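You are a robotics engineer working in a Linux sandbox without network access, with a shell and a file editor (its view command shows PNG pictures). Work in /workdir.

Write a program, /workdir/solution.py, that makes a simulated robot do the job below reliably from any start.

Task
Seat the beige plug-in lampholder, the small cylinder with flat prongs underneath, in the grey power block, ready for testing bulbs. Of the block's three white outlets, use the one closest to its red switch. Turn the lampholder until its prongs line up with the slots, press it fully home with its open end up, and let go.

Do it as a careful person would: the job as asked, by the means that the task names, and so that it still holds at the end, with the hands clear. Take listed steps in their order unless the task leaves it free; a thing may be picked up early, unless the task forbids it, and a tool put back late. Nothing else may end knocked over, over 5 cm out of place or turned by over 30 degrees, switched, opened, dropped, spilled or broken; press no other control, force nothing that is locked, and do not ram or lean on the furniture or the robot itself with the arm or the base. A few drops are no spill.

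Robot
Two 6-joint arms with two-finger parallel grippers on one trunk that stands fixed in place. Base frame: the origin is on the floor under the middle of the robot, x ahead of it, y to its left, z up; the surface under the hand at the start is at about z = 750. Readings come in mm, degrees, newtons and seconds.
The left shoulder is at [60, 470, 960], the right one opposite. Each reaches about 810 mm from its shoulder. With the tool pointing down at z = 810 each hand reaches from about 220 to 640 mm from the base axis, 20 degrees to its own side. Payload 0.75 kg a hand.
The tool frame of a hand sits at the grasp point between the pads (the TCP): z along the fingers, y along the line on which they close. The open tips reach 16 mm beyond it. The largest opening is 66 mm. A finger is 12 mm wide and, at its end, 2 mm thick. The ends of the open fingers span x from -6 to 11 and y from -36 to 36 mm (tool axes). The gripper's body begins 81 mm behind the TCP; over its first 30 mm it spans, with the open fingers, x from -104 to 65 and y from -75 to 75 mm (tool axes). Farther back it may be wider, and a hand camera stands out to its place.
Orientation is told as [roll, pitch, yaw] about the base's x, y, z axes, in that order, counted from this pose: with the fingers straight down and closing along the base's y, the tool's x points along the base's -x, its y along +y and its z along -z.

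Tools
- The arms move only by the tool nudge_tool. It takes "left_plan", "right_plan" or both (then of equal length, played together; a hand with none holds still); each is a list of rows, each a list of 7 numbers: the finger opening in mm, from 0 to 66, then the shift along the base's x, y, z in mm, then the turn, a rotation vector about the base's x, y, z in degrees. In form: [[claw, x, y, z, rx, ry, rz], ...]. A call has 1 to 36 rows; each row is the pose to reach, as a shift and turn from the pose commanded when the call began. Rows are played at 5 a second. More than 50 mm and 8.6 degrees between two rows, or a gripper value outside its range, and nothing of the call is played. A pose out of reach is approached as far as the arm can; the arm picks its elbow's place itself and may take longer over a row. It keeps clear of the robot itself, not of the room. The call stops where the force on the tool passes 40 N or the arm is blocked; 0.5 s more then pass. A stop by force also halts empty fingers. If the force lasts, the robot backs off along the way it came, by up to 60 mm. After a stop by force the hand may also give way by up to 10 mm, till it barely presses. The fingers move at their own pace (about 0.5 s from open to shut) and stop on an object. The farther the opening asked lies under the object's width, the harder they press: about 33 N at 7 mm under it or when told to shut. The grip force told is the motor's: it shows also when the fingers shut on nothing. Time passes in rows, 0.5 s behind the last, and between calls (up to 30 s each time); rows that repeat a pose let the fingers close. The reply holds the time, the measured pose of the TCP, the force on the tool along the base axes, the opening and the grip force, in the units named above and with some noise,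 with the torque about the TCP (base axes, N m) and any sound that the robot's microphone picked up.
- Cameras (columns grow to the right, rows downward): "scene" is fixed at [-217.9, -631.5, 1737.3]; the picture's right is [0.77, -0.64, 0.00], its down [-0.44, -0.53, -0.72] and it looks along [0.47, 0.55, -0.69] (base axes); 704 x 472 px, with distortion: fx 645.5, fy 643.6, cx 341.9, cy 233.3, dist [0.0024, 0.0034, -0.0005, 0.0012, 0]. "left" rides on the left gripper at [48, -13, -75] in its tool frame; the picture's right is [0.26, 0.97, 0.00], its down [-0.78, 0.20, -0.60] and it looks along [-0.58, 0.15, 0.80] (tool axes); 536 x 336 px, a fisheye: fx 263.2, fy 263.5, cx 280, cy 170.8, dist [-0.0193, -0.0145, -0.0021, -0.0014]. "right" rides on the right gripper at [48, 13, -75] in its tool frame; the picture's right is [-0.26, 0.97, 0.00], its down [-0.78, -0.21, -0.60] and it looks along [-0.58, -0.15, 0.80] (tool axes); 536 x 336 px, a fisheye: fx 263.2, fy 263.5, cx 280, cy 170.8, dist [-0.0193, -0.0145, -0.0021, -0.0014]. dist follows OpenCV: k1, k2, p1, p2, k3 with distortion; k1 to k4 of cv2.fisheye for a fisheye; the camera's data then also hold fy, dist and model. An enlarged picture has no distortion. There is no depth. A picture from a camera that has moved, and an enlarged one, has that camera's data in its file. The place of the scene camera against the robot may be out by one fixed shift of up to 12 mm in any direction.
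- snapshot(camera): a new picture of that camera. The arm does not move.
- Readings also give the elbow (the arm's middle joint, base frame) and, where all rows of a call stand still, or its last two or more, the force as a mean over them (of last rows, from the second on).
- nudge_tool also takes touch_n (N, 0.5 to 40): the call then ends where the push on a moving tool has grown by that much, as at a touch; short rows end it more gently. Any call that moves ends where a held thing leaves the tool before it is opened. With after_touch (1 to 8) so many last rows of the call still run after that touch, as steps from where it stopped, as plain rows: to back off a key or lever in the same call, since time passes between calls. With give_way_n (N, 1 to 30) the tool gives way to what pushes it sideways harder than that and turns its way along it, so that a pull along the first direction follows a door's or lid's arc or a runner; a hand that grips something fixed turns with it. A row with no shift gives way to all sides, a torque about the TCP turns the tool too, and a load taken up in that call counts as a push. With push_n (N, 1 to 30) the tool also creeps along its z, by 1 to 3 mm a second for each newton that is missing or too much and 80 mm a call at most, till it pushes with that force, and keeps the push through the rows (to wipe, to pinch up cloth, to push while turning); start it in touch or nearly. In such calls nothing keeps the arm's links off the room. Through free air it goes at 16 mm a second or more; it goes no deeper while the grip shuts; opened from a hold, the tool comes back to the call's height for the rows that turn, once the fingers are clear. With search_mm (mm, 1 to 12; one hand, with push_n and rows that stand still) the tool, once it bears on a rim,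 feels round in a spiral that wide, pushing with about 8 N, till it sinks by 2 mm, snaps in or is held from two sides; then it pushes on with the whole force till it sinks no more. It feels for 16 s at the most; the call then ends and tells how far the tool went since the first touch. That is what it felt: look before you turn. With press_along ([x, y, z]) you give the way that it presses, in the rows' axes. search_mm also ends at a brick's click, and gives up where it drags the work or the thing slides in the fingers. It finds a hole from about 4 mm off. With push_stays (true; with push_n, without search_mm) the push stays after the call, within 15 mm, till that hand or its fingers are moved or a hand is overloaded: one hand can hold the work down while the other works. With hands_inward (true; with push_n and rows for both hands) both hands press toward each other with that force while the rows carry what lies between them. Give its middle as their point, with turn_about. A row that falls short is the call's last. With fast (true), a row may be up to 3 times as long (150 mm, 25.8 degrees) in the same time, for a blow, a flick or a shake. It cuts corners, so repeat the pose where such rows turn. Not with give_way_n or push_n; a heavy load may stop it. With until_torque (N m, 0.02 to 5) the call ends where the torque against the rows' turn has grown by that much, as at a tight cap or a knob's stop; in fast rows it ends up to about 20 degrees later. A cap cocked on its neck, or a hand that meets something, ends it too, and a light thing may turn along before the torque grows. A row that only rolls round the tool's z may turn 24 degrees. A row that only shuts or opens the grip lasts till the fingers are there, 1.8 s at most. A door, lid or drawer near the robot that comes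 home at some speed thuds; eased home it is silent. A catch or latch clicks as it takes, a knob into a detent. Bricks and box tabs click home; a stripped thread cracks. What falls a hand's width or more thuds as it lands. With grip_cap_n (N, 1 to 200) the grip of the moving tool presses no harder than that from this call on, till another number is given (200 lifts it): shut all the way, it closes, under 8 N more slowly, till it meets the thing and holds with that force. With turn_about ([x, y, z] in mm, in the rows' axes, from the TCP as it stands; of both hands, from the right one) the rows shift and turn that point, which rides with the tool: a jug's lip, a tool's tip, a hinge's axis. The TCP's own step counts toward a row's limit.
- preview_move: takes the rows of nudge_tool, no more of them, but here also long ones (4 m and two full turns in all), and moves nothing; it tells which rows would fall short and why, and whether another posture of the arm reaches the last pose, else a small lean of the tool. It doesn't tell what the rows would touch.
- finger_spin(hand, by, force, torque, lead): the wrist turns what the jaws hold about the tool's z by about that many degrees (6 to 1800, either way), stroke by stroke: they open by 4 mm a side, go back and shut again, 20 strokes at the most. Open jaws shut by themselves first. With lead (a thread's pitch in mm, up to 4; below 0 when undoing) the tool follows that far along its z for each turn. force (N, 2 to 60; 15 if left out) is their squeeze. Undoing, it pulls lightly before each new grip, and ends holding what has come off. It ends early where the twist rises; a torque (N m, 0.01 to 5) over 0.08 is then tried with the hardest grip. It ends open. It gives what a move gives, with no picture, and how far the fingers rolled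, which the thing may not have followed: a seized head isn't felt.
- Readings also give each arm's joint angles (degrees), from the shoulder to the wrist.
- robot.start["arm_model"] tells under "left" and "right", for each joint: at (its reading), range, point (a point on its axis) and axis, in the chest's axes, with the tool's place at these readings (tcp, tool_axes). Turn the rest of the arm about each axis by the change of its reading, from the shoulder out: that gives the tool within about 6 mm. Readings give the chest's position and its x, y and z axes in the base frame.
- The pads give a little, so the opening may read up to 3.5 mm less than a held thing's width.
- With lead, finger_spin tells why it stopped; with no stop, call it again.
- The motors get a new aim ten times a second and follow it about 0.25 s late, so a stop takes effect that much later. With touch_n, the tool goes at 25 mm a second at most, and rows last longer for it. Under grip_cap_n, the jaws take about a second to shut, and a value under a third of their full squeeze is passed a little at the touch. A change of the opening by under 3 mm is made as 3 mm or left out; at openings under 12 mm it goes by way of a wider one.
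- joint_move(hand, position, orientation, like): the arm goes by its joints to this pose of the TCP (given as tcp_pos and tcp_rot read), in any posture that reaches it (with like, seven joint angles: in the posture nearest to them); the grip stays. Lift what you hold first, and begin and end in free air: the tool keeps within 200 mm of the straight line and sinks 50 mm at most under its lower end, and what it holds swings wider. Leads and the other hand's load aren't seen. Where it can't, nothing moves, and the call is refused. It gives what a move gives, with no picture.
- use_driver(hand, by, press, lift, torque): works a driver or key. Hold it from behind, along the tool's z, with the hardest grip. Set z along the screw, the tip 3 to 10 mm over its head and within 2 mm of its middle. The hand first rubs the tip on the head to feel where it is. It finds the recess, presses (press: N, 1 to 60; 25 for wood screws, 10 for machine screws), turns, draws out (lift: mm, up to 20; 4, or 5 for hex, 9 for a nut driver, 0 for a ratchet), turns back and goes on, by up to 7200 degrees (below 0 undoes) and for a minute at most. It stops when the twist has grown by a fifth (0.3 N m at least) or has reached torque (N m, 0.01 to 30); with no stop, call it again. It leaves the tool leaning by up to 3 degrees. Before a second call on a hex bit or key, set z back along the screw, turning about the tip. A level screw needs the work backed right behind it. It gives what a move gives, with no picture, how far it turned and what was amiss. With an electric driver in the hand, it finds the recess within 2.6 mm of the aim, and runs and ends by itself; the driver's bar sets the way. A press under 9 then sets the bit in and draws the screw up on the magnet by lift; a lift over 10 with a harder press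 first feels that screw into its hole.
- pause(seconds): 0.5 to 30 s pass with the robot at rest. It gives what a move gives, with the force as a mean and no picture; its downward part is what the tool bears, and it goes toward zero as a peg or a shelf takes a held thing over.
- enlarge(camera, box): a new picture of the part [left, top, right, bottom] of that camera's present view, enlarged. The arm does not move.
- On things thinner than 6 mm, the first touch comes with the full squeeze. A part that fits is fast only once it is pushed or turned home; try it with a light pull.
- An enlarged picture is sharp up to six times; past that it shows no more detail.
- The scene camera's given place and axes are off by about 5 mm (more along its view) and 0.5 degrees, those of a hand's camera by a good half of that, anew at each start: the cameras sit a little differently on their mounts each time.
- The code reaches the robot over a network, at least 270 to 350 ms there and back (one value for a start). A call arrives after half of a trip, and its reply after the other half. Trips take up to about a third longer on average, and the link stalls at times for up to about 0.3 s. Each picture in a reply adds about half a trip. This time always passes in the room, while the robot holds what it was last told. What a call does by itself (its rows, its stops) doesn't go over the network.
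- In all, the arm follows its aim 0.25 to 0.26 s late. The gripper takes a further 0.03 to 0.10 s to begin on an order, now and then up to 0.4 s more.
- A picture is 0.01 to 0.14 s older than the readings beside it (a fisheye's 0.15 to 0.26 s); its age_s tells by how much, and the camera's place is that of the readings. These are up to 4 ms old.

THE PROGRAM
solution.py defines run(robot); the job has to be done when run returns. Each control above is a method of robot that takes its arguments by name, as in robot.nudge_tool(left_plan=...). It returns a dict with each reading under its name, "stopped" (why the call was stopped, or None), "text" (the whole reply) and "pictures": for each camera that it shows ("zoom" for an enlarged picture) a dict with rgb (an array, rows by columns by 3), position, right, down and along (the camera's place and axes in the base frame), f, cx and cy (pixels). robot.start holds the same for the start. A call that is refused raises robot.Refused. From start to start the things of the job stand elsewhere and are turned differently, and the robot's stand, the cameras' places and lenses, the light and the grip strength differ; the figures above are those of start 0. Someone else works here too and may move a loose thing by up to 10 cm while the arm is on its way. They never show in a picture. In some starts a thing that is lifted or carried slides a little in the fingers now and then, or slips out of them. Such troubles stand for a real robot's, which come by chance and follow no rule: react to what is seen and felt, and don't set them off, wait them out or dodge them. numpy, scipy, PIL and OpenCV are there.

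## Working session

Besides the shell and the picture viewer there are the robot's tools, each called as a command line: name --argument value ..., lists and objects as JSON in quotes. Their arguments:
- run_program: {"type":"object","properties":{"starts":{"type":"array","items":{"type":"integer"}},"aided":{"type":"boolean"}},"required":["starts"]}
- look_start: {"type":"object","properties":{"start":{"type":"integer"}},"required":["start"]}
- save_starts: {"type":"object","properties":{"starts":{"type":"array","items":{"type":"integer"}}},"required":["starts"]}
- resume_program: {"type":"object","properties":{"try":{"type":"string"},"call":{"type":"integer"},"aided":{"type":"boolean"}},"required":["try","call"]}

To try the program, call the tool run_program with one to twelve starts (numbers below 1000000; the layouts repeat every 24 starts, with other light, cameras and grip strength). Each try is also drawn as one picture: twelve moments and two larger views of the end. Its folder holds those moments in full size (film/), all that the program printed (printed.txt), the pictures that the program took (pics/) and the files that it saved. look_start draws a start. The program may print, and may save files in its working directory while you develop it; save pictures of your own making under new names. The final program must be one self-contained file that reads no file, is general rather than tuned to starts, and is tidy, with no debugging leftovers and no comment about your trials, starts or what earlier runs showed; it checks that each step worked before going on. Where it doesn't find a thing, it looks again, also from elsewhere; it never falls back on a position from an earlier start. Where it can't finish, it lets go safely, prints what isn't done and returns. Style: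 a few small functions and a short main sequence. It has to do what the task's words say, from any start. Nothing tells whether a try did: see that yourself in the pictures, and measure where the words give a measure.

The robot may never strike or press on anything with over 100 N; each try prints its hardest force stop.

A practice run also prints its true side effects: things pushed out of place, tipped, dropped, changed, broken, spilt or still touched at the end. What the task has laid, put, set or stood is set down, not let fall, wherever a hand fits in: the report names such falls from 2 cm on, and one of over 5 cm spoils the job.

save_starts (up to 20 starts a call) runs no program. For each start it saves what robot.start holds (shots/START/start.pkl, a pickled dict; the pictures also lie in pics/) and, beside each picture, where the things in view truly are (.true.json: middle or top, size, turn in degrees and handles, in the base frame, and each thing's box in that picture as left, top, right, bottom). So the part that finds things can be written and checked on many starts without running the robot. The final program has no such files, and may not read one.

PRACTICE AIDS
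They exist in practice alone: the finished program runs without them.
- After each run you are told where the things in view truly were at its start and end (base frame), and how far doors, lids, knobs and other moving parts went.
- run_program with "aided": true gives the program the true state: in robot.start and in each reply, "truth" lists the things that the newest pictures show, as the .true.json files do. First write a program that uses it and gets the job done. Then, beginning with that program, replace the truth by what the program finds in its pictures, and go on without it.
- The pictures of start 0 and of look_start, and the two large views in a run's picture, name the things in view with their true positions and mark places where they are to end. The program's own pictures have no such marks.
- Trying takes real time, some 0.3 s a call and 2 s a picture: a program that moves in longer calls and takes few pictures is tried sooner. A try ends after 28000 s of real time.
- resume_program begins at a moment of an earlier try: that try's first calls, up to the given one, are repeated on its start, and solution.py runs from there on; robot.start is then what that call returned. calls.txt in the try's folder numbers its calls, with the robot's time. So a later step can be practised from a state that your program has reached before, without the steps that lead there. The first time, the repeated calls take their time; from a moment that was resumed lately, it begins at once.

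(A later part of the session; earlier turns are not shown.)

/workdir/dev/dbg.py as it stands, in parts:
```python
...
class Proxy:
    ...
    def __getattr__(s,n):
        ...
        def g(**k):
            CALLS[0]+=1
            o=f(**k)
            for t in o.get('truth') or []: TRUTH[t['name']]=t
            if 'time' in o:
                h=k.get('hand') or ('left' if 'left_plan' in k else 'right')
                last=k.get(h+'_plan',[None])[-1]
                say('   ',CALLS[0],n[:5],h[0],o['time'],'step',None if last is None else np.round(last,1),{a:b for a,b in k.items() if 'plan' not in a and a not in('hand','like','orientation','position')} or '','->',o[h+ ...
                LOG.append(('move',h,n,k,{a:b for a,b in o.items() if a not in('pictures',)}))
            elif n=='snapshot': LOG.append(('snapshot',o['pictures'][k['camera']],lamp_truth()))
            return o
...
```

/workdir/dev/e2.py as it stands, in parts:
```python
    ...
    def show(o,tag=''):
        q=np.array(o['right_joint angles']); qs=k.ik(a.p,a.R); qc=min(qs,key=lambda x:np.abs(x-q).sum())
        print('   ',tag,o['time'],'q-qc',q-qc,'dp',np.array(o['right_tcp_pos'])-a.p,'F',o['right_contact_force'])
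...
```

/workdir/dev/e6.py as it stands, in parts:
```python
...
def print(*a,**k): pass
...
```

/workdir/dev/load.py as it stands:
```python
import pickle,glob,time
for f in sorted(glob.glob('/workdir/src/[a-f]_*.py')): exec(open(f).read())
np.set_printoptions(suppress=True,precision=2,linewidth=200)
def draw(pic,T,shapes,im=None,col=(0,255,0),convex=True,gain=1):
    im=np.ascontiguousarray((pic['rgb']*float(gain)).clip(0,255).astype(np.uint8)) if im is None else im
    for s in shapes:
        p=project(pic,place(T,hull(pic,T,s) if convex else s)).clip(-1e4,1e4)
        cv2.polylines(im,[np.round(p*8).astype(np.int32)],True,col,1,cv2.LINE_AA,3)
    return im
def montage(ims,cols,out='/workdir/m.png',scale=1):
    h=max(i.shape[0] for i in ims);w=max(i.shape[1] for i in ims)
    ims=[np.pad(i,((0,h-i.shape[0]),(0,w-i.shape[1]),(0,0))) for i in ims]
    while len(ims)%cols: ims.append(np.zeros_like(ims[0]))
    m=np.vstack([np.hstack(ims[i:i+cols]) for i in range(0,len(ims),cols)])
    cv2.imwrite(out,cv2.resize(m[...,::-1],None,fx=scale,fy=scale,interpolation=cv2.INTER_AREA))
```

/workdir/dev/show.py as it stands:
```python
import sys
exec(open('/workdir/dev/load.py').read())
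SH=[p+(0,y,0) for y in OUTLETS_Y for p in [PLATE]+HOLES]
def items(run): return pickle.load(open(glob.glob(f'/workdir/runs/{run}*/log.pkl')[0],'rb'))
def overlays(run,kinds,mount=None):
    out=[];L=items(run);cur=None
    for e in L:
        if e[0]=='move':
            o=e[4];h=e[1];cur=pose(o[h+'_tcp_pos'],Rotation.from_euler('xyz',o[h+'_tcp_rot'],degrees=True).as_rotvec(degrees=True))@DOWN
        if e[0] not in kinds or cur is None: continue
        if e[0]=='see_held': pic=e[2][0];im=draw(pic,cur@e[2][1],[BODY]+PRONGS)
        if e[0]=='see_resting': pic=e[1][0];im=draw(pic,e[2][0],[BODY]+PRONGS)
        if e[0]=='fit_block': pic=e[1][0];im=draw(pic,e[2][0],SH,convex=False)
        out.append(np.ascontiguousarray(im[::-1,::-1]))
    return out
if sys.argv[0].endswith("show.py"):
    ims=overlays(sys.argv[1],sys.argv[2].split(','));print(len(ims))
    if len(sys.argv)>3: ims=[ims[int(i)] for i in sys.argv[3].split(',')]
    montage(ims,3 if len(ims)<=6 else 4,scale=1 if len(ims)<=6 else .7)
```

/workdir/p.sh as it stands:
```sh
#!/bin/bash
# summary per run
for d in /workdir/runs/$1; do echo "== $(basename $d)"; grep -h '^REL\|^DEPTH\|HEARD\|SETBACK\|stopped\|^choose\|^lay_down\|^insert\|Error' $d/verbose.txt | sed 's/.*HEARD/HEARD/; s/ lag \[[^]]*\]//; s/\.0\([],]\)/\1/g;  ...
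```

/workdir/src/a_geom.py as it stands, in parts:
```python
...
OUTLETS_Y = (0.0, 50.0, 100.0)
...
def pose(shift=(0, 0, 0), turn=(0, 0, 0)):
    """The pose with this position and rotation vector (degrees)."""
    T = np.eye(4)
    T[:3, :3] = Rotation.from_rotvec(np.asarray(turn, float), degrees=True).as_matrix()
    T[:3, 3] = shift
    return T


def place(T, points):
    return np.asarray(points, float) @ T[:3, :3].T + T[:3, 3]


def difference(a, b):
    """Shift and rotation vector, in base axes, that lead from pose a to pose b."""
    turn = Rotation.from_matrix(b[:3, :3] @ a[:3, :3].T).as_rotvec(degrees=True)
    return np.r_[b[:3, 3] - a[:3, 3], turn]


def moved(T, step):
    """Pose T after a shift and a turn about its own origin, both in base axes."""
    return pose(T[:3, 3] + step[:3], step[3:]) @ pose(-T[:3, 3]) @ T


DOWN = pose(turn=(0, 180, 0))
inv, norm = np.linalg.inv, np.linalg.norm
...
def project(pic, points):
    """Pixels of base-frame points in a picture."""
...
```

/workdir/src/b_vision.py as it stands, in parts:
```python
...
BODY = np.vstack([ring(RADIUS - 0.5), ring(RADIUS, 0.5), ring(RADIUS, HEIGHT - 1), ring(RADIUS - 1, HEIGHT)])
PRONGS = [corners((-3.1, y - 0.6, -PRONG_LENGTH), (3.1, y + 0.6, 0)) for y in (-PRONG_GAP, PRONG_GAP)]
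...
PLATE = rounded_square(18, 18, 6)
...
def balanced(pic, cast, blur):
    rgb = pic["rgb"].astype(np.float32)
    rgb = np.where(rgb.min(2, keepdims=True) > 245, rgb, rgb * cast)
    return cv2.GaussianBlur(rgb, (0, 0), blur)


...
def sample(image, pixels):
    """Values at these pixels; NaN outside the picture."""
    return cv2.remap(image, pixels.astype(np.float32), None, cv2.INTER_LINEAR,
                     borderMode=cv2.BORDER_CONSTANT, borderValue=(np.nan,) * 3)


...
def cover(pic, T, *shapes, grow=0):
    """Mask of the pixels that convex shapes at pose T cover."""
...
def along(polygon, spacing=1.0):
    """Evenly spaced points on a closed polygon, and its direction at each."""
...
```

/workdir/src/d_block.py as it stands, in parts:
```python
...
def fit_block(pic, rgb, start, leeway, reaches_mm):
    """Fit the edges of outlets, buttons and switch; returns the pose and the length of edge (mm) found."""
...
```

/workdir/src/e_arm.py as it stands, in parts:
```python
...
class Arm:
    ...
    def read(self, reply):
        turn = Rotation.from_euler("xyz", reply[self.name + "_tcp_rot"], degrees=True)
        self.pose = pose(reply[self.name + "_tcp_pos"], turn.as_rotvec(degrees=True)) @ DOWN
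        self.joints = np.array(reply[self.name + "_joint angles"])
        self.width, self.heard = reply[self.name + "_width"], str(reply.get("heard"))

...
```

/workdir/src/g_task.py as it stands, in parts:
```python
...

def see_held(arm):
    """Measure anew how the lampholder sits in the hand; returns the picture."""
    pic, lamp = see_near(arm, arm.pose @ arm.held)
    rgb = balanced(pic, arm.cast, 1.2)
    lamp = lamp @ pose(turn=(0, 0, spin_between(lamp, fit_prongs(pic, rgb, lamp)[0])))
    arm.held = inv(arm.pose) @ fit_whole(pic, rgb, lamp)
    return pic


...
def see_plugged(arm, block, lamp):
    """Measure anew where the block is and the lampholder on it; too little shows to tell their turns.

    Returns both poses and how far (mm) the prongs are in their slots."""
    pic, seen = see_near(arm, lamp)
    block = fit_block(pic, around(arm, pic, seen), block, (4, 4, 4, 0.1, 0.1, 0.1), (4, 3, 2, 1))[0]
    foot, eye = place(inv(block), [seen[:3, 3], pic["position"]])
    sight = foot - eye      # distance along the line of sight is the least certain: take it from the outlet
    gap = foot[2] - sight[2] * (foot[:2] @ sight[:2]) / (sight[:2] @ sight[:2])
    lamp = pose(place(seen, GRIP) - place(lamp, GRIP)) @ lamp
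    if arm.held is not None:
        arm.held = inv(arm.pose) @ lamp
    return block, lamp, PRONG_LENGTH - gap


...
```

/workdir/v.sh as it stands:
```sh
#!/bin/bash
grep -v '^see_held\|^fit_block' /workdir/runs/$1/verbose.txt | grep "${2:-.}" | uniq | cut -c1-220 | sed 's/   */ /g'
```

run_program --starts '[0,1,3,5]' --aided true

```text
start 0: the program ran to its end; ended at 112 s after 71 calls; force stops 0; side effects: none; picture: runs/032_start0/film.png
truly, at the start (base frame, mm): plug-in lampholder middle [311.0, -73.0, 778.0], turned 176.0 degrees; right bench outlet middle [490.0, -95.0, 781.0], turned -90.0 degrees; dimmer knob middle [490.0, -263.0, 797.0], turned to 135.0 degrees (shut -135.0, open 135.0); pliers middle [433.0, -299.0, 758.0], turned 88.0 degrees; power block switch middle [490.0, -192.0, 794.0], turned to -12.0 degrees (shut -12.0, open 12.0); insulating tape middle [500.0, -372.0, 759.0], turned -90.0 degrees; reset button middle [480.0, -134.0, 792.0], slid to -0.0 (shut 0.0, open 3.0); test button middle [500.0, -134.0, 792.0], slid to -0.0 (shut 0.0, open 3.0); cross screwdriver middle [595.0, -275.0, 765.0], turned -84.0 degrees; battery cap middle [575.0, 23.0, 759.0], turned 99.0 degrees; outlet tester middle [578.0, 109.0, 763.0], turned -107.0 degrees; voltage pen middle [585.0, -50.0, 759.0], turned 99.0 degrees; sponge middle [600.0, -570.0, 816.0]; chrome cover plate middle [700.0, -130.0, 760.0], turned -90.0 degrees
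truly, at the end (base frame, mm): plug-in lampholder middle [490.0, -95.0, 803.0], turned 89.0 degrees; right bench outlet middle [490.0, -95.0, 781.0], turned -90.0 degrees; reset button middle [480.0, -134.0, 792.0], slid to -0.0 (shut 0.0, open 3.0); test button middle [500.0, -134.0, 792.0], slid to -0.0 (shut 0.0, open 3.0); power block switch middle [490.0, -192.0, 794.0], turned to -12.0 degrees (shut -12.0, open 12.0); dimmer knob middle [490.0, -263.0, 797.0], turned to 135.0 degrees (shut -135.0, open 135.0); voltage pen button middle [588.0, -64.0, 770.0], slid to -0.0 (shut 0.0, open 2.0); voltage pen middle [585.0, -50.0, 759.0], turned 99.0 degrees; pliers middle [433.0, -299.0, 758.0], turned 88.0 degrees; cross screwdriver middle [595.0, -275.0, 765.0], turned -84.0 degrees; battery cap middle [575.0, 23.0, 759.0], turned 99.0 degrees; insulating tape middle [500.0, -372.0, 759.0], turned -90.0 degrees; chrome cover plate middle [700.0, -130.0, 760.0], turned -90.0 degrees; outlet tester middle [578.0, 109.0, 763.0], turned -107.0 degrees; fourth lampholder middle [529.0, 403.0, 767.0], turned to 0.0 degrees (shut -2.0, open 2.0); extension cord middle [442.0, 488.0, 754.0]
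truly, parts that move: dimmer knob turns from -135 (shut) to 135 (open) degrees: 135 at the start, 135 to 135 on the way, 135 at the end; power block switch turns from -12 (shut) to 12 (open) degrees: -12 at the start, -12 to -12 on the way, -12 at the end; reset button slides from 0 (shut) to 3 (open) mm: -0 at the start, -0 to -0 on the way, -0 at the end; test button slides from 0 (shut) to 3 (open) mm: -0 at the start, -0 to -0 on the way, -0 at the end; fourth lampholder turns from -2 (shut) to 2 (open) degrees: 0 at the start, 0 to 0 on the way, 0 at the end; voltage pen button slides from 0 (shut) to 2 (open) mm: -0 at the start, -0 to -0 on the way, -0 at the end
The lampholder is plugged in.

start 1: the program ran to its end; ended at 106 s after 69 calls; force stops 0; side effects: none; picture: runs/032_start1/film.png
truly, at the start (base frame, mm): plug-in lampholder middle [225.0, -52.0, 778.0], turned 27.0 degrees; right bench outlet middle [490.0, -45.0, 781.0], turned -90.0 degrees; dimmer knob middle [490.0, -213.0, 797.0], turned to 135.0 degrees (shut -135.0, open 135.0); power block switch middle [490.0, -142.0, 794.0], turned to -12.0 degrees (shut -12.0, open 12.0); reset button middle [480.0, -84.0, 792.0], slid to -0.0 (shut 0.0, open 3.0); pliers middle [433.0, -249.0, 758.0], turned 88.0 degrees; test button middle [500.0, -84.0, 792.0], slid to -0.0 (shut 0.0, open 3.0); insulating tape middle [500.0, -322.0, 759.0], turned -90.0 degrees; cross screwdriver middle [595.0, -225.0, 765.0], turned -84.0 degrees; battery cap middle [575.0, 73.0, 759.0], turned 99.0 degrees; voltage pen middle [585.0, 0.0, 759.0], turned 99.0 degrees; outlet tester middle [578.0, 159.0, 763.0], turned -107.0 degrees; chrome cover plate middle [700.0, -80.0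, 760.0], turned -90.0 degrees; sponge middle [600.0, -520.0, 816.0]
truly, at the end (base frame, mm): plug-in lampholder middle [489.0, -45.0, 803.0], turned -90.0 degrees; right bench outlet middle [490.0, -45.0, 781.0], turned -90.0 degrees; reset button middle [480.0, -84.0, 792.0], slid to -0.0 (shut 0.0, open 3.0); test button middle [500.0, -84.0, 792.0], slid to -0.0 (shut 0.0, open 3.0); power block switch middle [490.0, -142.0, 794.0], turned to -12.0 degrees (shut -12.0, open 12.0); dimmer knob middle [490.0, -213.0, 797.0], turned to 135.0 degrees (shut -135.0, open 135.0); voltage pen button middle [588.0, -14.0, 770.0], slid to -0.0 (shut 0.0, open 2.0); voltage pen middle [585.0, 0.0, 759.0], turned 99.0 degrees; pliers middle [433.0, -249.0, 758.0], turned 88.0 degrees; cross screwdriver middle [595.0, -225.0, 765.0], turned -84.0 degrees; battery cap middle [575.0, 73.0, 759.0], turned 99.0 degrees; chrome cover plate middle [700.0, -80.0, 760.0], turned -90.0 degrees; insulating tape middle [500.0, -322.0, 759.0], turned -90.0 degrees; outlet tester middle [578.0, 159.0, 763.0], turned -107.0 degrees; fourth lampholder middle [529.0, 453.0, 767.0], turned to 0.0 degrees (shut -2.0, open 2.0); extension cord middle [442.0, 538.0, 754.0]
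truly, parts that move: dimmer knob turns from -135 (shut) to 135 (open) degrees: 135 at the start, 135 to 135 on the way, 135 at the end; power block switch turns from -12 (shut) to 12 (open) degrees: -12 at the start, -12 to -12 on the way, -12 at the end; reset button slides from 0 (shut) to 3 (open) mm: -0 at the start, -0 to -0 on the way, -0 at the end; test button slides from 0 (shut) to 3 (open) mm: -0 at the start, -0 to -0 on the way, -0 at the end; fourth lampholder turns from -2 (shut) to 2 (open) degrees: 0 at the start, 0 to 0 on the way, 0 at the end; voltage pen button slides from 0 (shut) to 2 (open) mm: -0 at the start, -0 to -0 on the way, -0 at the end
The lampholder is plugged in.

start 3: the program ran to its end; ended at 110 s after 74 calls; force stops 2, the hardest at 40 N; side effects: none; picture: runs/032_start3/film.png
truly, at the start (base frame, mm): plug-in lampholder middle [241.0, 167.0, 778.0], turned -149.0 degrees; right bench outlet middle [490.0, 5.0, 781.0], turned -90.0 degrees; power block switch middle [490.0, -92.0, 794.0], turned to -12.0 degrees (shut -12.0, open 12.0); reset button middle [480.0, -34.0, 792.0], slid to -0.0 (shut 0.0, open 3.0); dimmer knob middle [490.0, -163.0, 797.0], turned to 135.0 degrees (shut -135.0, open 135.0); test button middle [500.0, -34.0, 792.0], slid to -0.0 (shut 0.0, open 3.0); pliers middle [433.0, -199.0, 758.0], turned 88.0 degrees; insulating tape middle [500.0, -272.0, 759.0], turned -90.0 degrees; cross screwdriver middle [595.0, -175.0, 765.0], turned -84.0 degrees; voltage pen button middle [588.0, 36.0, 770.0], slid to -0.0 (shut 0.0, open 2.0); voltage pen middle [585.0, 50.0, 759.0], turned 99.0 degrees; battery cap middle [575.0, 123.0, 759.0], turned 99.0 degrees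; chrome cover plate middle [700.0, -30.0, 760.0], turned -90.0 degrees; outlet tester middle [578.0, 209.0, 763.0], turned -107.0 degrees
truly, at the end (base frame, mm): plug-in lampholder middle [565.0, 27.0, 779.0], turned -90.0 degrees; right bench outlet middle [490.0, 5.0, 781.0], turned -90.0 degrees; voltage pen button middle [588.0, 36.0, 770.0], slid to -0.0 (shut 0.0, open 2.0); voltage pen middle [585.0, 50.0, 759.0], turned 77.0 degrees; battery cap middle [575.0, 123.0, 759.0], turned 91.0 degrees; test button middle [500.0, -34.0, 792.0], slid to -0.0 (shut 0.0, open 3.0); reset button middle [480.0, -34.0, 792.0], slid to -0.0 (shut 0.0, open 3.0); outlet tester middle [578.0, 209.0, 763.0], turned -107.0 degrees; power block switch middle [490.0, -92.0, 794.0], turned to -12.0 degrees (shut -12.0, open 12.0); chrome cover plate middle [700.0, -30.0, 760.0], turned -90.0 degrees; dimmer knob middle [490.0, -163.0, 797.0], turned to 135.0 degrees (shut -135.0, open 135.0); cross screwdriver middle [595.0, -175.0, 765.0], turned -84.0 degrees; pliers middle [433.0, -199.0, 758.0], turned 88.0 degrees; insulating tape middle [500.0, -272.0, 759.0], turned -90.0 degrees; parts dish middle [840.0, 95.0, 771.0], turned -90.0 degrees; warm white globe bulb middle [855.0, -77.0, 802.0], turned 180.0 degrees
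truly, parts that move: power block switch turns from -12 (shut) to 12 (open) degrees: -12 at the start, -12 to -12 on the way, -12 at the end; reset button slides from 0 (shut) to 3 (open) mm: -0 at the start, -0 to -0 on the way, -0 at the end; dimmer knob turns from -135 (shut) to 135 (open) degrees: 135 at the start, 135 to 135 on the way, 135 at the end; test button slides from 0 (shut) to 3 (open) mm: -0 at the start, -0 to -0 on the way, -0 at the end; voltage pen button slides from 0 (shut) to 2 (open) mm: -0 at the start, -0 to -0 on the way, -0 at the end; fourth lampholder turns from -2 (shut) to 2 (open) degrees: 0 at the start, 0 to 0 on the way, 0 at the end
The lampholder is plugged in.

start 5: the program ran to its end; ended at 119 s after 81 calls; force stops 1, the hardest at 40 N; side effects: none; picture: runs/032_start5/film.png
truly, at the start (base frame, mm): plug-in lampholder middle [308.0, 123.0, 778.0], turned 27.0 degrees; right bench outlet middle [490.0, -45.0, 781.0], turned -90.0 degrees; reset button middle [480.0, -84.0, 792.0], slid to -0.0 (shut 0.0, open 3.0); power block switch middle [490.0, -142.0, 794.0], turned to -12.0 degrees (shut -12.0, open 12.0); test button middle [500.0, -84.0, 792.0], slid to -0.0 (shut 0.0, open 3.0); dimmer knob middle [490.0, -213.0, 797.0], turned to 135.0 degrees (shut -135.0, open 135.0); pliers middle [433.0, -249.0, 758.0], turned 88.0 degrees; voltage pen middle [585.0, 0.0, 759.0], turned 99.0 degrees; insulating tape middle [500.0, -322.0, 759.0], turned -90.0 degrees; cross screwdriver middle [595.0, -225.0, 765.0], turned -84.0 degrees; battery cap middle [575.0, 73.0, 759.0], turned 99.0 degrees; outlet tester middle [578.0, 159.0, 763.0], turned -107.0 degrees; chrome cover plate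 middle [700.0, -80.0, 760.0], turned -90.0 degrees
truly, at the end (base frame, mm): plug-in lampholder middle [489.0, -45.0, 803.0], turned 91.0 degrees; right bench outlet middle [490.0, -45.0, 781.0], turned -90.0 degrees; reset button middle [480.0, -84.0, 792.0], slid to -0.0 (shut 0.0, open 3.0); test button middle [500.0, -84.0, 792.0], slid to -0.0 (shut 0.0, open 3.0); power block switch middle [490.0, -142.0, 794.0], turned to -12.0 degrees (shut -12.0, open 12.0); voltage pen button middle [588.0, -14.0, 770.0], slid to -0.0 (shut 0.0, open 2.0); voltage pen middle [585.0, 0.0, 759.0], turned 99.0 degrees; battery cap middle [575.0, 73.0, 759.0], turned 99.0 degrees; dimmer knob middle [490.0, -213.0, 797.0], turned to 135.0 degrees (shut -135.0, open 135.0); outlet tester middle [578.0, 159.0, 763.0], turned -107.0 degrees; cross screwdriver middle [595.0, -225.0, 765.0], turned -84.0 degrees; pliers middle [433.0, -249.0, 758.0], turned 88.0 degrees; chrome cover plate middle [700.0, -80.0, 760.0], turned -90.0 degrees; insulating tape middle [500.0, -322.0, 759.0], turned -90.0 degrees; sponge middle [600.0, -520.0, 816.0]; parts dish middle [840.0, 45.0, 771.0], turned -90.0 degrees
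truly, parts that move: reset button slides from 0 (shut) to 3 (open) mm: -0 at the start, -0 to -0 on the way, -0 at the end; power block switch turns from -12 (shut) to 12 (open) degrees: -12 at the start, -12 to -12 on the way, -12 at the end; test button slides from 0 (shut) to 3 (open) mm: -0 at the start, -0 to -0 on the way, -0 at the end; dimmer knob turns from -135 (shut) to 135 (open) degrees: 135 at the start, 135 to 135 on the way, 135 at the end; fourth lampholder turns from -2 (shut) to 2 (open) degrees: 0 at the start, 0 to 0 on the way, 0 at the end; voltage pen button slides from 0 (shut) to 2 (open) mm: -0 at the start, -0 to -0 on the way, -0 at the end
The lampholder is plugged in.
```

```bash
cd /workdir && ./p.sh '032_start[015]' 12; ./v.sh 032_start3 '^[a-zA-Z]' | cut -c1-150; grep fit_block runs/032_start3/verbose.txt | head -6
```

```text
== 032_start0
DEPTH 9.1 off [0. -0.1] grip [-2.4 -4.4 1.8] ([491, -94, 808], 89, 3)
DEPTH 9.4 off [-0.5 -0.2] grip [-2.5 -4.7 1.3] ([491, -94, 808], 90, 3)
inserted
DEPTH 9.6 off [-0.3 -0. ] grip [-2.8 -4.5 1.4] ([491, -94, 808], 90, 3)
DEPTH 9.2 off [0.5 0.1] grip [-3. -5.2 1.9] ([491, -94, 808], 89, 3)
DEPTH 10.9 off [-0.5 -0.1] grip [-2.9 -4.7 1.7] ([490, -94, 807], 90, 2)
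DEPTH 11.0 off [-0.5 -0.2] grip [-3. -4.7 1.8] ([490, -94, 807], 90, 2)
DEPTH 11.0 off [-0.5 -0. ] grip [-2.8 -4.4 1.4] ([491, -94, 806], 90, 3)
HEARD snap
DEPTH 15.1 off [-0.7 0.1] grip [-3.4 -5.2 2.4] ([490, -95, 803], 90, 1)
DEPTH 15.2 off [-0.6 0. ] grip [-3.4 -5. 2.4] ([490, -95, 803], 90, 1)
DEPTH 16.2 off [0.1 0.7] grip [4.8 -4.4 46.4] ([490, -95, 803], 89, 1)
== 032_start1
DEPTH 10.8 off [-1.2 -1. ] grip [-2.8 -4.5 3.2] ([489, -46, 808], -90, 2)
DEPTH 10.8 off [-1.5 -1.2] grip [-2.6 -4.6 3.3] ([489, -46, 808], -90, 2)
inserted
DEPTH 11.1 off [-0.9 -0.3] grip [-3.3 -5.1 3.4] ([489, -45, 808], -90, 1)
DEPTH 11.5 off [-0.8 -0.5] grip [-3.1 -4.9 3.3] ([489, -45, 807], -90, 0)
DEPTH 11.6 off [-0.8 -0.2] grip [-3.2 -4.9 3.5] ([489, -45, 807], -90, 0)
DEPTH 12.1 off [-0.9 -0.6] grip [-3.2 -4.9 3.1] ([489, -45, 807], -90, 0)
DEPTH 12.2 off [-0.7 -0.4] grip [-3.3 -5. 3.1] ([489, -45, 806], -90, 0)
HEARD snap
DEPTH 15.5 off [-1.5 -0.9] grip [-3.4 -5.3 2.9] ([489, -46, 803], -90, 2)
DEPTH 15.8 off [-1.9 -1.7] grip [-3.8 -5.1 2.6] ([489, -46, 803], -90, 2)
DEPTH 16.3 off [-0.3 -0.2] grip [5.8 -2.5 46.1] ([489, -45, 803], -90, 0)
== 032_start5
inserted
DEPTH 11.0 off [0.4 -0.3] grip [-0.8 0.7 2.6] ([491, -46, 807], 91, 4)
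DEPTH 11.4 off [-0.2 -0.1] grip [-1. 0.7 2.6] ([490, -46, 807], 91, 3)
DEPTH 11.6 off [-0.2 0. ] grip [-1. 0.8 2.7] ([490, -46, 807], 91, 2)
DEPTH 11.9 off [-0.6 0.6] grip [-1.1 0.9 2.4] ([490, -45, 807], 91, 2)
DEPTH 12.2 off [-1. 0.9] grip [-1.1 0.9 2.4] ([490, -45, 806], 91, 1)
DEPTH 13.3 off [-1. 0.7] grip [-1.1 0.6 2.4] ([490, -45, 805], 91, 1)
HEARD snap
DEPTH 15.8 off [-1.4 1.2] grip [-0.8 0.6 2.2] ([489, -45, 803], 92, 1)
stopped in row 5 (left hand): the force on the tool passed its limit at 40 N 
DEPTH 16.3 off [-1.1 0.7] grip [-1.2 0.8 2.5] ([489, -45, 803], 91, 0)
DEPTH 17.0 off [-0.7 0.4] grip [27.6 4.5 49.3] ([489, -45, 803], 91, 0)
find_block [[496.7 6.7 790. ] z[ 0. -0. 100.] yaw89]
see_resting [[254.6 166.8 760.8] z[ -5. -0. 100.] yaw178] 0.81 0.00 truth ([241.0, 167.0, 778.0], -149.0, 0)
find_lampholder [[254.6 166.8 760.8] z[ -5. -0. 100.] yaw178] False
choose_grasp left [[257.3 169.7 794.5] z[-54. -59. -60.] yaw-42] False take 23.92 seat -2.09
see_resting [[238.4 170.8 771.3] z[ 1. 1. 100.] yaw-145] 0.81 36.81 truth ([241.0, 167.0, 778.0], -149.0, 0)
see_resting [[237.9 170. 770.7] z[ 2. 2. 100.] yaw-149] 0.84 69.66 truth ([241.0, 167.0, 778.0], -149.0, 0)
see_resting [[238.2 167.4 770.5] z[ 2. 2. 100.] yaw-150] 0.84 73.30 truth ([241.0, 167.0, 778.0], -149.0, 0)
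choose_grasp left [[241. 170.2 794.5] z[-57. -56. -60.] yaw-45] True take 17.02 seat 17.59
see_resting [[238.5 170.2 771.4] z[ 1. 2. 100.] yaw-147] 0.81 38.86 truth ([241.0, 167.0, 778.0], -149.0, 0)
see_resting [[238. 169.6 770.9] z[ 2. 1. 100.] yaw-150] 0.84 59.57 truth ([241.0, 167.0, 778.0], -149.0, 0)
see_resting [[238.4 167.8 770.6] z[ 2. 2. 100.] yaw-150] 0.84 73.62 truth ([241.0, 167.0, 778.0], -149.0, 0)
see_resting [[239.2 166.5 770.1] z[ 2. 2. 100.] yaw-151] 0.87 70.98 truth ([241.0, 167.0, 778.0], -149.0, 0)
see_resting [[239.5 165.7 770. ] z[ 2. 2. 100.] yaw-149] 0.85 53.01 truth ([241.0, 167.0, 778.0], -149.0, 0)
take left
REL tips [-4.8 21.4 4.8] rot [-3.4 0.7 5.3] lag [ 0.1 -3.4 0.5 0.2 -0.3 -0.1] ([557.0, 42.0, 821.0], -85.0, 3)
carry_to_outlet [[557.4 17.2 785.7] z[ -1. -11. 99.] yaw89]
REL tips [-2.6 10.6 8.5] rot [ 0.9 5.8 -0.4] lag [ 0.1 -0.3 -0.9 0.1 0.2 -0. ] ([561.0, 24.0, 823.0], -91.0, 9)
REL tips [-1.8 5.9 2.5] rot [-3. 5.7 0.2] lag [ 0.1 -0.7 -0.2 0.9 -0.4 -0.6] ([562.0, 20.0, 816.0], -90.0, 8)
DEPTH 23.8 off [2.5 2.6] grip [-2. -1.1 3.7] ([561.0, 20.0, 791.0], -91.0, 12)
slide_in [[556.5 15. 783.4] z[ 1. -16. 99.] yaw90]
CHECKPOINT slid 44
DEPTH 34.7 off [-2.6 0.3] grip [-2.1 -1.1 3.4] ([557.0, 21.0, 779.0], -90.0, 9)
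DEPTH 34.9 off [-1.6 0.5] grip [-1.9 -0.9 3.4] ([559.0, 21.0, 779.0], -90.0, 9)
DEPTH 36.4 off [3.8 0.1] grip [-1.5 -1.2 3.4] ([563.0, 22.0, 779.0], -90.0, 9)
DEPTH 38.1 off [3.1 3.9] grip [-1.1 -1.4 2.5] ([563.0, 26.0, 779.0], -90.0, 2)
insert [[555.6 18.2 786.8] z[ 1. -16. 99.] yaw90]
DEPTH 38.9 off [2.9 5.6] grip [-1.5 -1. 2.2] ([562.0, 27.0, 778.0], -90.0, 1)
DEPTH 38.9 off [3.2 5.1] grip [-1.5 -0.8 2.3] ([562.0, 28.0, 778.0], -90.0, 1)
DEPTH 39.2 off [2.3 5.1] grip [-1.5 -1. 2.1] ([563.0, 28.0, 778.0], -89.0, 1)
DEPTH 39.2 off [2.6 4.6] grip [-1.6 -0.9 2.4] ([563.0, 29.0, 778.0], -89.0, 1)
DEPTH 39.6 off [3.3 4.8] grip [-1.6 -0.6 2.4] ([563.0, 29.0, 778.0], -89.0, 1)
DEPTH 39.1 off [1.5 5.5] grip [-1.7 -0.8 2.5] ([563.0, 29.0, 778.0], -89.0, 1)
DEPTH 38.8 off [1.3 5.7] grip [-1.7 -0.9 2.2] ([564.0, 28.0, 779.0], -89.0, 1)
DEPTH 38.9 off [1.7 4.2] grip [-1.7 -1.2 2. ] ([565.0, 27.0, 779.0], -90.0, 1)
DEPTH 39.5 off [2.2 4.9] grip [22.4 -5.2 51.6] ([565.0, 27.0, 779.0], -90.0, 0)
press_home None
fit_block see_block [[496.7   6.7 789.1] z[ -8.   0. 100.] yaw89]
fit_block see_block [[559.2  16.9 784.8] z[ -0.  -6. 100.] yaw94]
fit_block see_both [[557.4  17.2 785.7] z[ -1. -11.  99.] yaw89]
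fit_block see_both [[556.8  15.2 784.5] z[  0. -11.  99.] yaw90]
fit_block see_both [[556.9  14.6 783.1] z[  1. -16.  99.] yaw90]
fit_block see_plugged [[556.5  15.  783.4] z[  1. -16.  99.] yaw90]
```

```bash
cd /workdir && cat > dev/t5.py <<'E'
exec(open('/workdir/dev/show.py').read())
L=items(sys.argv[1]);E=[e for e in L if e[0]=='fit_block'];print([e[1][2] for e in E])
ims=[]
for i in map(int,sys.argv[2].split(',')):
    e=E[i];im=np.ascontiguousarray(draw(e[1][0],e[2][0],SH,convex=False)[::-1,::-1])
    ims.append(cv2.resize(im,None,fx=336/im.shape[0],fy=336/im.shape[0],interpolation=cv2.INTER_AREA))
montage(ims,min(3,len(ims)))
E
python3 dev/t5.py 032_start3 0,1,2,3,4,6
```

```text
['see_block', 'see_block', 'see_both', 'see_both', 'see_both', 'see_plugged', 'see_plugged', 'see_plugged', 'see_plugged', 'see_plugged', 'see_plugged', 'see_plugged', 'see_plugged', 'see_plugged', 'see_plugged', 'see_plugged', 'see_plugged', 'see_plugged', 'see_plugged']
```

View /workdir/m.png

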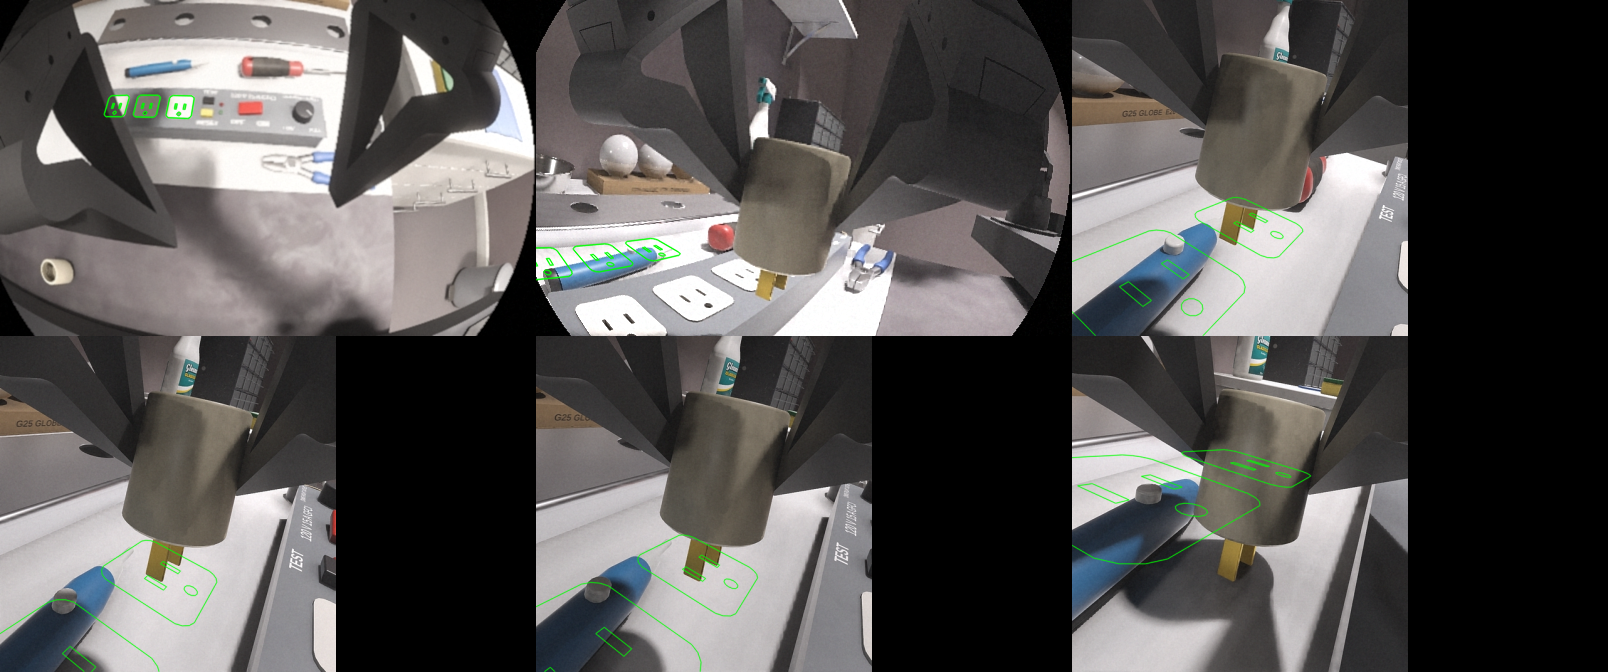

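```bash
cd /workdir && cat > dev/mkblk.py <<'E'
# dataset of block pictures taken with the lampholder in hand (needs aided logs)
exec(open('/workdir/dev/load.py').read())
import re,os
OUT={}
for d in sorted(glob.glob('/workdir/runs/*_start*')):
    n=int(os.path.basename(d)[:3])
    if n<26 or not os.path.exists(d+'/log.pkl') or n in(30,31): continue
    L=pickle.load(open(d+'/log.pkl','rb'));cur=None;held=None;outlet=None;k=0;prev=None
    for e in L:
        if e[0]=='move':
            o=e[4];h=e[1]
            cur=pose(o[h+'_tcp_pos'],Rotation.from_euler('xyz',o[h+'_tcp_rot'],degrees=True).as_rotvec(degrees=True))@DOWN
            for t in o.get('truth') or []:
                if 'bench outlet' in t['name']: outlet=np.r_[t['centre'][:2],790.]
        if e[0]=='see_held': held=e[2][1];cast=e[1][-1];hp=e[2][0]
        if e[0]=='fit_block':
            pic=e[1][0];fish=pic.get('model')=='fisheye'
            if held is not None and e[3] and outlet is not None and (pic is hp or fish and norm(np.subtract(pic['position'],hp['position']))<1):
                OUT[os.path.basename(d),k]=dict(pic=pic,cast=cast,lamp=cur@held,start=prev,result=e[2][0],true=np.array(e[3][0])-outlet,fish=fish);k+=1
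            prev=e[2][0]
pickle.dump(OUT,open('/workdir/dev/blk.pkl','wb'))
for k,v in OUT.items():
    err=place(inv(v['result'])@v['lamp'],(0,0,11.75))-v['true']
    if v['fish'] or norm(err)>3: print(k,'far' if v['fish'] else 'near',err.round(0),(v['result'][:2,2]*57).round(0))
print(len(OUT))
E
python3 dev/mkblk.py
```

```text
('026_start2', 0) far [ -5. -18.  15.] [-2.  2.]
('026_start2', 1) far [-11.   5.   3.] [ 3. -3.]
('026_start2', 2) far [-4. -3.  5.] [ 2. -4.]
('026_start2', 3) far [-18.  -5.   9.] [6. 1.]
('026_start2', 4) far [-13. -19.  20.] [1. 5.]
('026_start2', 5) far [-1.  0.  2.] [ 2. -3.]
('026_start2', 6) far [-5.  7. -1.] [ 3. -4.]
('026_start2', 7) far [  6. -10.   4.] [-1. -0.]
('026_start2', 8) far [-15. -36.  22.] [-0.  4.]
('026_start2', 9) far [ 11. -13.   5.] [ 2. -0.]
('026_start2', 10) near [ 1. -4.  2.] [-1. -0.]
('026_start2', 11) near [ 1. -2.  1.] [-0.  0.]
('026_start4', 0) far [0. 1. 2.] [-2. -1.]
('026_start4', 1) far [-23.  -2.   7.] [7. 3.]
('026_start4', 2) far [ 42.   8. -11.] [-7. -4.]
('026_start4', 3) far [-20.  -1.   1.] [-2. -0.]
('026_start4', 4) far [ 48. -13. -16.] [-6. -0.]
('028_start1', 0) far [-0.  2.  1.] [-3. -1.]
('028_start12', 0) far [0. 1. 2.] [ 0. -0.]
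('028_start2', 0) far [-8.  0.  4.] [ 3. -4.]
('028_start4', 0) far [-0.  1. -2.] [-1. -2.]
('029_start1', 0) far [  4. -11.   8.] [-3.  4.]
('029_start1', 1) near [  1. -11.   7.] [-2.  6.]
('029_start1', 2) near [ -2. -13.   8.] [-1.  6.]
('029_start1', 3) near [-1. -9.  8.] [0. 6.]
('029_start2', 0) far [-3. -5.  5.] [ 3. -3.]
('032_start0', 0) far [-3.  1.  1.] [ 2. -2.]
('032_start1', 0) far [-4. -1.  4.] [-0. -1.]
('032_start3', 0) far [-69.  -7.   4.] [-0. -3.]
('032_start3', 1) near [-71. -14.   2.] [-0. -6.]
('032_start3', 2) near [-71.  -9.   4.] [ 0. -6.]
('032_start3', 3) near [-71.  -8.   5.] [ 1. -9.]
('032_start5', 0) far [1. 1. 0.] [-2.  0.]
69
```

```bash
cd /workdir && cat >> src/d_block.py <<'E'


def agreement(pic, rgb, T):
    """How many spots along the outlets' rims are brighter inside than outside at this pose, and how many are not."""
    rim = along(PLATE, 2)[0]
    inner, outer = (sample(np.log(rgb[..., 0] + 8), project(pic, place(T, [rim * scale + (0, y, 0) for y in OUTLETS_Y])))
                    for scale in (0.88, 1.12))
    return (inner - outer > 0.2).sum(), (inner - outer <= 0.2).sum()
E
cat > dev/blk6.py <<'E'
exec(open('/workdir/dev/load.py').read())
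D=pickle.load(open('/workdir/dev/blk.pkl','rb'))
def around(v):
    rgb=balanced(v['pic'],v['cast'],0.8);rgb[cover(v['pic'],v['lamp'],BODY,*PRONGS,grow=4)]=np.nan;return rgb
def err(v,T): return place(inv(T)@v['lamp'],(0,0,11.75))-v['true']
if __name__=='__main__':
  rows=[]
  for k,v in D.items():
    g,b=agreement(v['pic'],around(v),v['result']);rows.append((v['fish'],norm(err(v,v['result'])),g,b))
  for f in (0,1): print('far' if f else 'near',' '.join('%.0f:%d/%d'%r[1:] for r in sorted(rows) if r[0]==f))
E
python3 dev/blk6.py
```

```text
near 0:81/3 0:114/3 0:21/29 0:88/2 0:70/6 0:61/14 0:88/23 0:92/7 0:110/14 0:92/0 1:74/7 1:121/16 1:97/2 1:75/11 1:21/33 1:94/1 1:101/8 1:33/25 1:126/1 1:90/5 1:107/10 1:89/0 1:80/9 1:87/4 1:65/13 1:103/2 1:89/7 1:130/14 1:76/6 1:102/8 1:149/0 1:124/15 2:65/54 2:67/57 2:151/8 2:158/0 3:63/67 5:54/72 12:49/74 13:19/72 15:32/83 71:4/77 72:7/73 73:5/78
far 2:165/0 2:151/0 2:34/0 2:70/0 2:185/0 2:107/0 4:38/0 6:48/59 7:12/0 8:59/18 9:11/0 9:34/0 13:35/0 13:12/0 14:17/12 18:11/34 20:31/73 21:4/23 24:16/15 24:33/83 30:23/19 44:75/50 45:20/52 53:50/79 70:20/152
```

```bash
cd /workdir && cat > dev/blk7.py <<'E'
__name__='x';exec(open('/workdir/dev/blk6.py').read())
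def search(pic,rgb,block,turns,shifts,leeway,reaches):
    sight=block[:3,3]-pic['position'];sight/=norm(sight)
    fits=[fit_block(pic,rgb,moved(block,np.r_[s*sight,t]),leeway,reaches) for t in turns for s in shifts]
    return [(T,e,*agreement(pic,rgb,T)) for T,e in fits]
for k,v in D.items():
    if v['fish'] or k[0]=='032_start3': continue
    rgb=around(v);g,b=agreement(v['pic'],rgb,v['result'])
    if b<0.2*(g+b): continue
    t=time.time()
    F=search(v['pic'],rgb,v['start'],list(itertools.product((-5,0,5),repeat=3)),(-12,0,12),(8,8,8,3,3,3),(6,4,3,2,1))
    T,e,G,B=max(F,key=lambda f:f[2]-f[3]+0.3*f[1])
    print(k,g,b,err(v,v['result']).round(0),'->',G,B,e,err(v,T).round(0),'turn',difference(v['result'],T)[3:].round(0),'n',sum(norm(difference(T,f[0]))<2 for f in F),'%.1fs'%(time.time()-t))
E
python3 dev/blk7.py
```

```text
('026_start2', 10) 54 72 [ 1. -4.  2.] -> 80 62 257 [ 8. -6.  5.] turn [ 4.  2. -1.] n 1 3.2s
('026_start2', 11) 63 67 [ 1. -2.  1.] -> 138 2 459 [ 1. -1.  0.] turn [2. 2. 3.] n 23 3.1s
('026_start2', 12) 67 57 [ 0. -1.  1.] -> 126 6 421 [-0. -1.  1.] turn [2. 1. 1.] n 16 2.6s
('026_start2', 13) 65 54 [ 0. -1.  1.] -> 104 19 378 [-0. -1.  1.] turn [2. 1. 1.] n 20 2.9s
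('029_start1', 1) 19 72 [  1. -11.   7.] -> 75 24 327 [0. 0. 1.] turn [6. 3. 5.] n 3 2.8s
('029_start1', 2) 32 83 [ -2. -13.   8.] -> 98 19 375 [-0. -1.  1.] turn [5. 2. 2.] n 11 3.0s
('029_start1', 3) 49 74 [-1. -9.  8.] -> 100 20 355 [ 0. -1.  0.] turn [5. 0. 1.] n 15 3.4s
('029_start1', 5) 88 23 [ 0. -0. -0.] -> 88 23 307 [ 0. -0. -0.] turn [-0. -0.  0.] n 14 3.5s
('029_start2', 1) 33 25 [-0. -0.  1.] -> 33 25 222 [-1. -1.  1.] turn [-1.  1. -0.] n 19 3.4s
('029_start2', 2) 21 33 [ 0. -1. -0.] -> 22 31 185 [-0. -1.  0.] turn [ 0.  1. -0.] n 27 3.2s
('029_start2', 3) 21 29 [ 0.  0. -0.] -> 22 29 164 [ 0. -0. -0.] turn [-0. -0. -0.] n 16 3.0s
```

```bash
cd /workdir && cat > dev/blk8.py <<'E'
__name__='x';exec(open('/workdir/dev/blk6.py').read())
ims=[]
for k in [('026_start2',10),('029_start2',1),('029_start2',2),('029_start1',1)]:
    v=D[k];im=draw(v['pic'],v['result'],[PLATE+(0,y,0) for y in OUTLETS_Y],convex=False,gain=1.3)
    ims.append(cv2.resize(np.ascontiguousarray(im[::-1,::-1]),(380,380),interpolation=cv2.INTER_AREA))
montage(ims,4)
E
python3 dev/blk8.py
```

```text
(no output)
```

View /workdir/m.png

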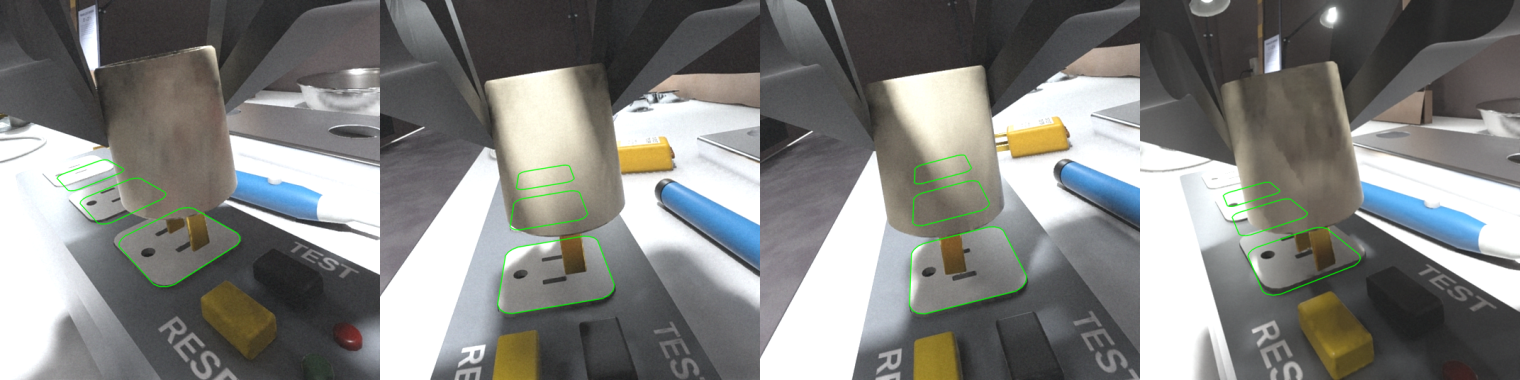

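```bash
cd /workdir && cat > dev/blk9.py <<'E'
__name__='x';exec(open('/workdir/dev/blk6.py').read())
def steps(pic,rgb,T,sc=(0.88,1.12)):
    rim = along(PLATE, 2)[0]
    inner, outer = (sample(np.log(rgb[..., 0] + 8), project(pic, place(T, [rim * scale + (0, y, 0) for y in OUTLETS_Y]))) for scale in sc)
    d=(inner-outer).ravel();return d[np.isfinite(d)]
for sc in ((0.88,1.12),(0.92,1.06)):
  for th in (0.05,0.1,0.15):
    good=[];bad=[]
    for k,v in D.items():
        if v['fish']: continue
        d=steps(v['pic'],around(v),v['result'],sc);s=(d>th).mean()
        wrong=k[0] in('026_start2','032_start3') and k[1] in (1,2,3,10,11,12,13) or k[0]=='029_start1' and k[1]<4
        (bad if wrong else good).append(s)
    print(sc,th,np.sort(good)[:7].round(2),np.sort(bad).round(2))
E
python3 dev/blk9.py
```

```text
(0.88, 1.12) 0.05 [0.62 0.74 0.79 0.85 0.88 0.9  0.9 ] [0.06 0.11 0.15 0.35 0.46 0.5  0.53 0.6  0.63 0.63]
(0.88, 1.12) 0.1 [0.62 0.7  0.78 0.85 0.86 0.87 0.9 ] [0.06 0.07 0.12 0.29 0.38 0.45 0.47 0.52 0.6  0.62]
(0.88, 1.12) 0.15 [0.5  0.54 0.67 0.82 0.85 0.85 0.87] [0.06 0.07 0.1  0.23 0.31 0.41 0.44 0.52 0.56 0.6 ]
(0.92, 1.06) 0.05 [0.8  0.89 0.89 0.92 0.93 0.93 0.95] [0.07 0.1  0.11 0.28 0.38 0.44 0.45 0.47 0.58 0.58]
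(0.92, 1.06) 0.1 [0.72 0.88 0.88 0.89 0.91 0.92 0.93] [0.05 0.06 0.06 0.19 0.3  0.39 0.4  0.42 0.54 0.55]
(0.92, 1.06) 0.15 [0.6  0.78 0.81 0.86 0.86 0.88 0.89] [0.05 0.05 0.05 0.15 0.28 0.38 0.39 0.39 0.51 0.55]
```

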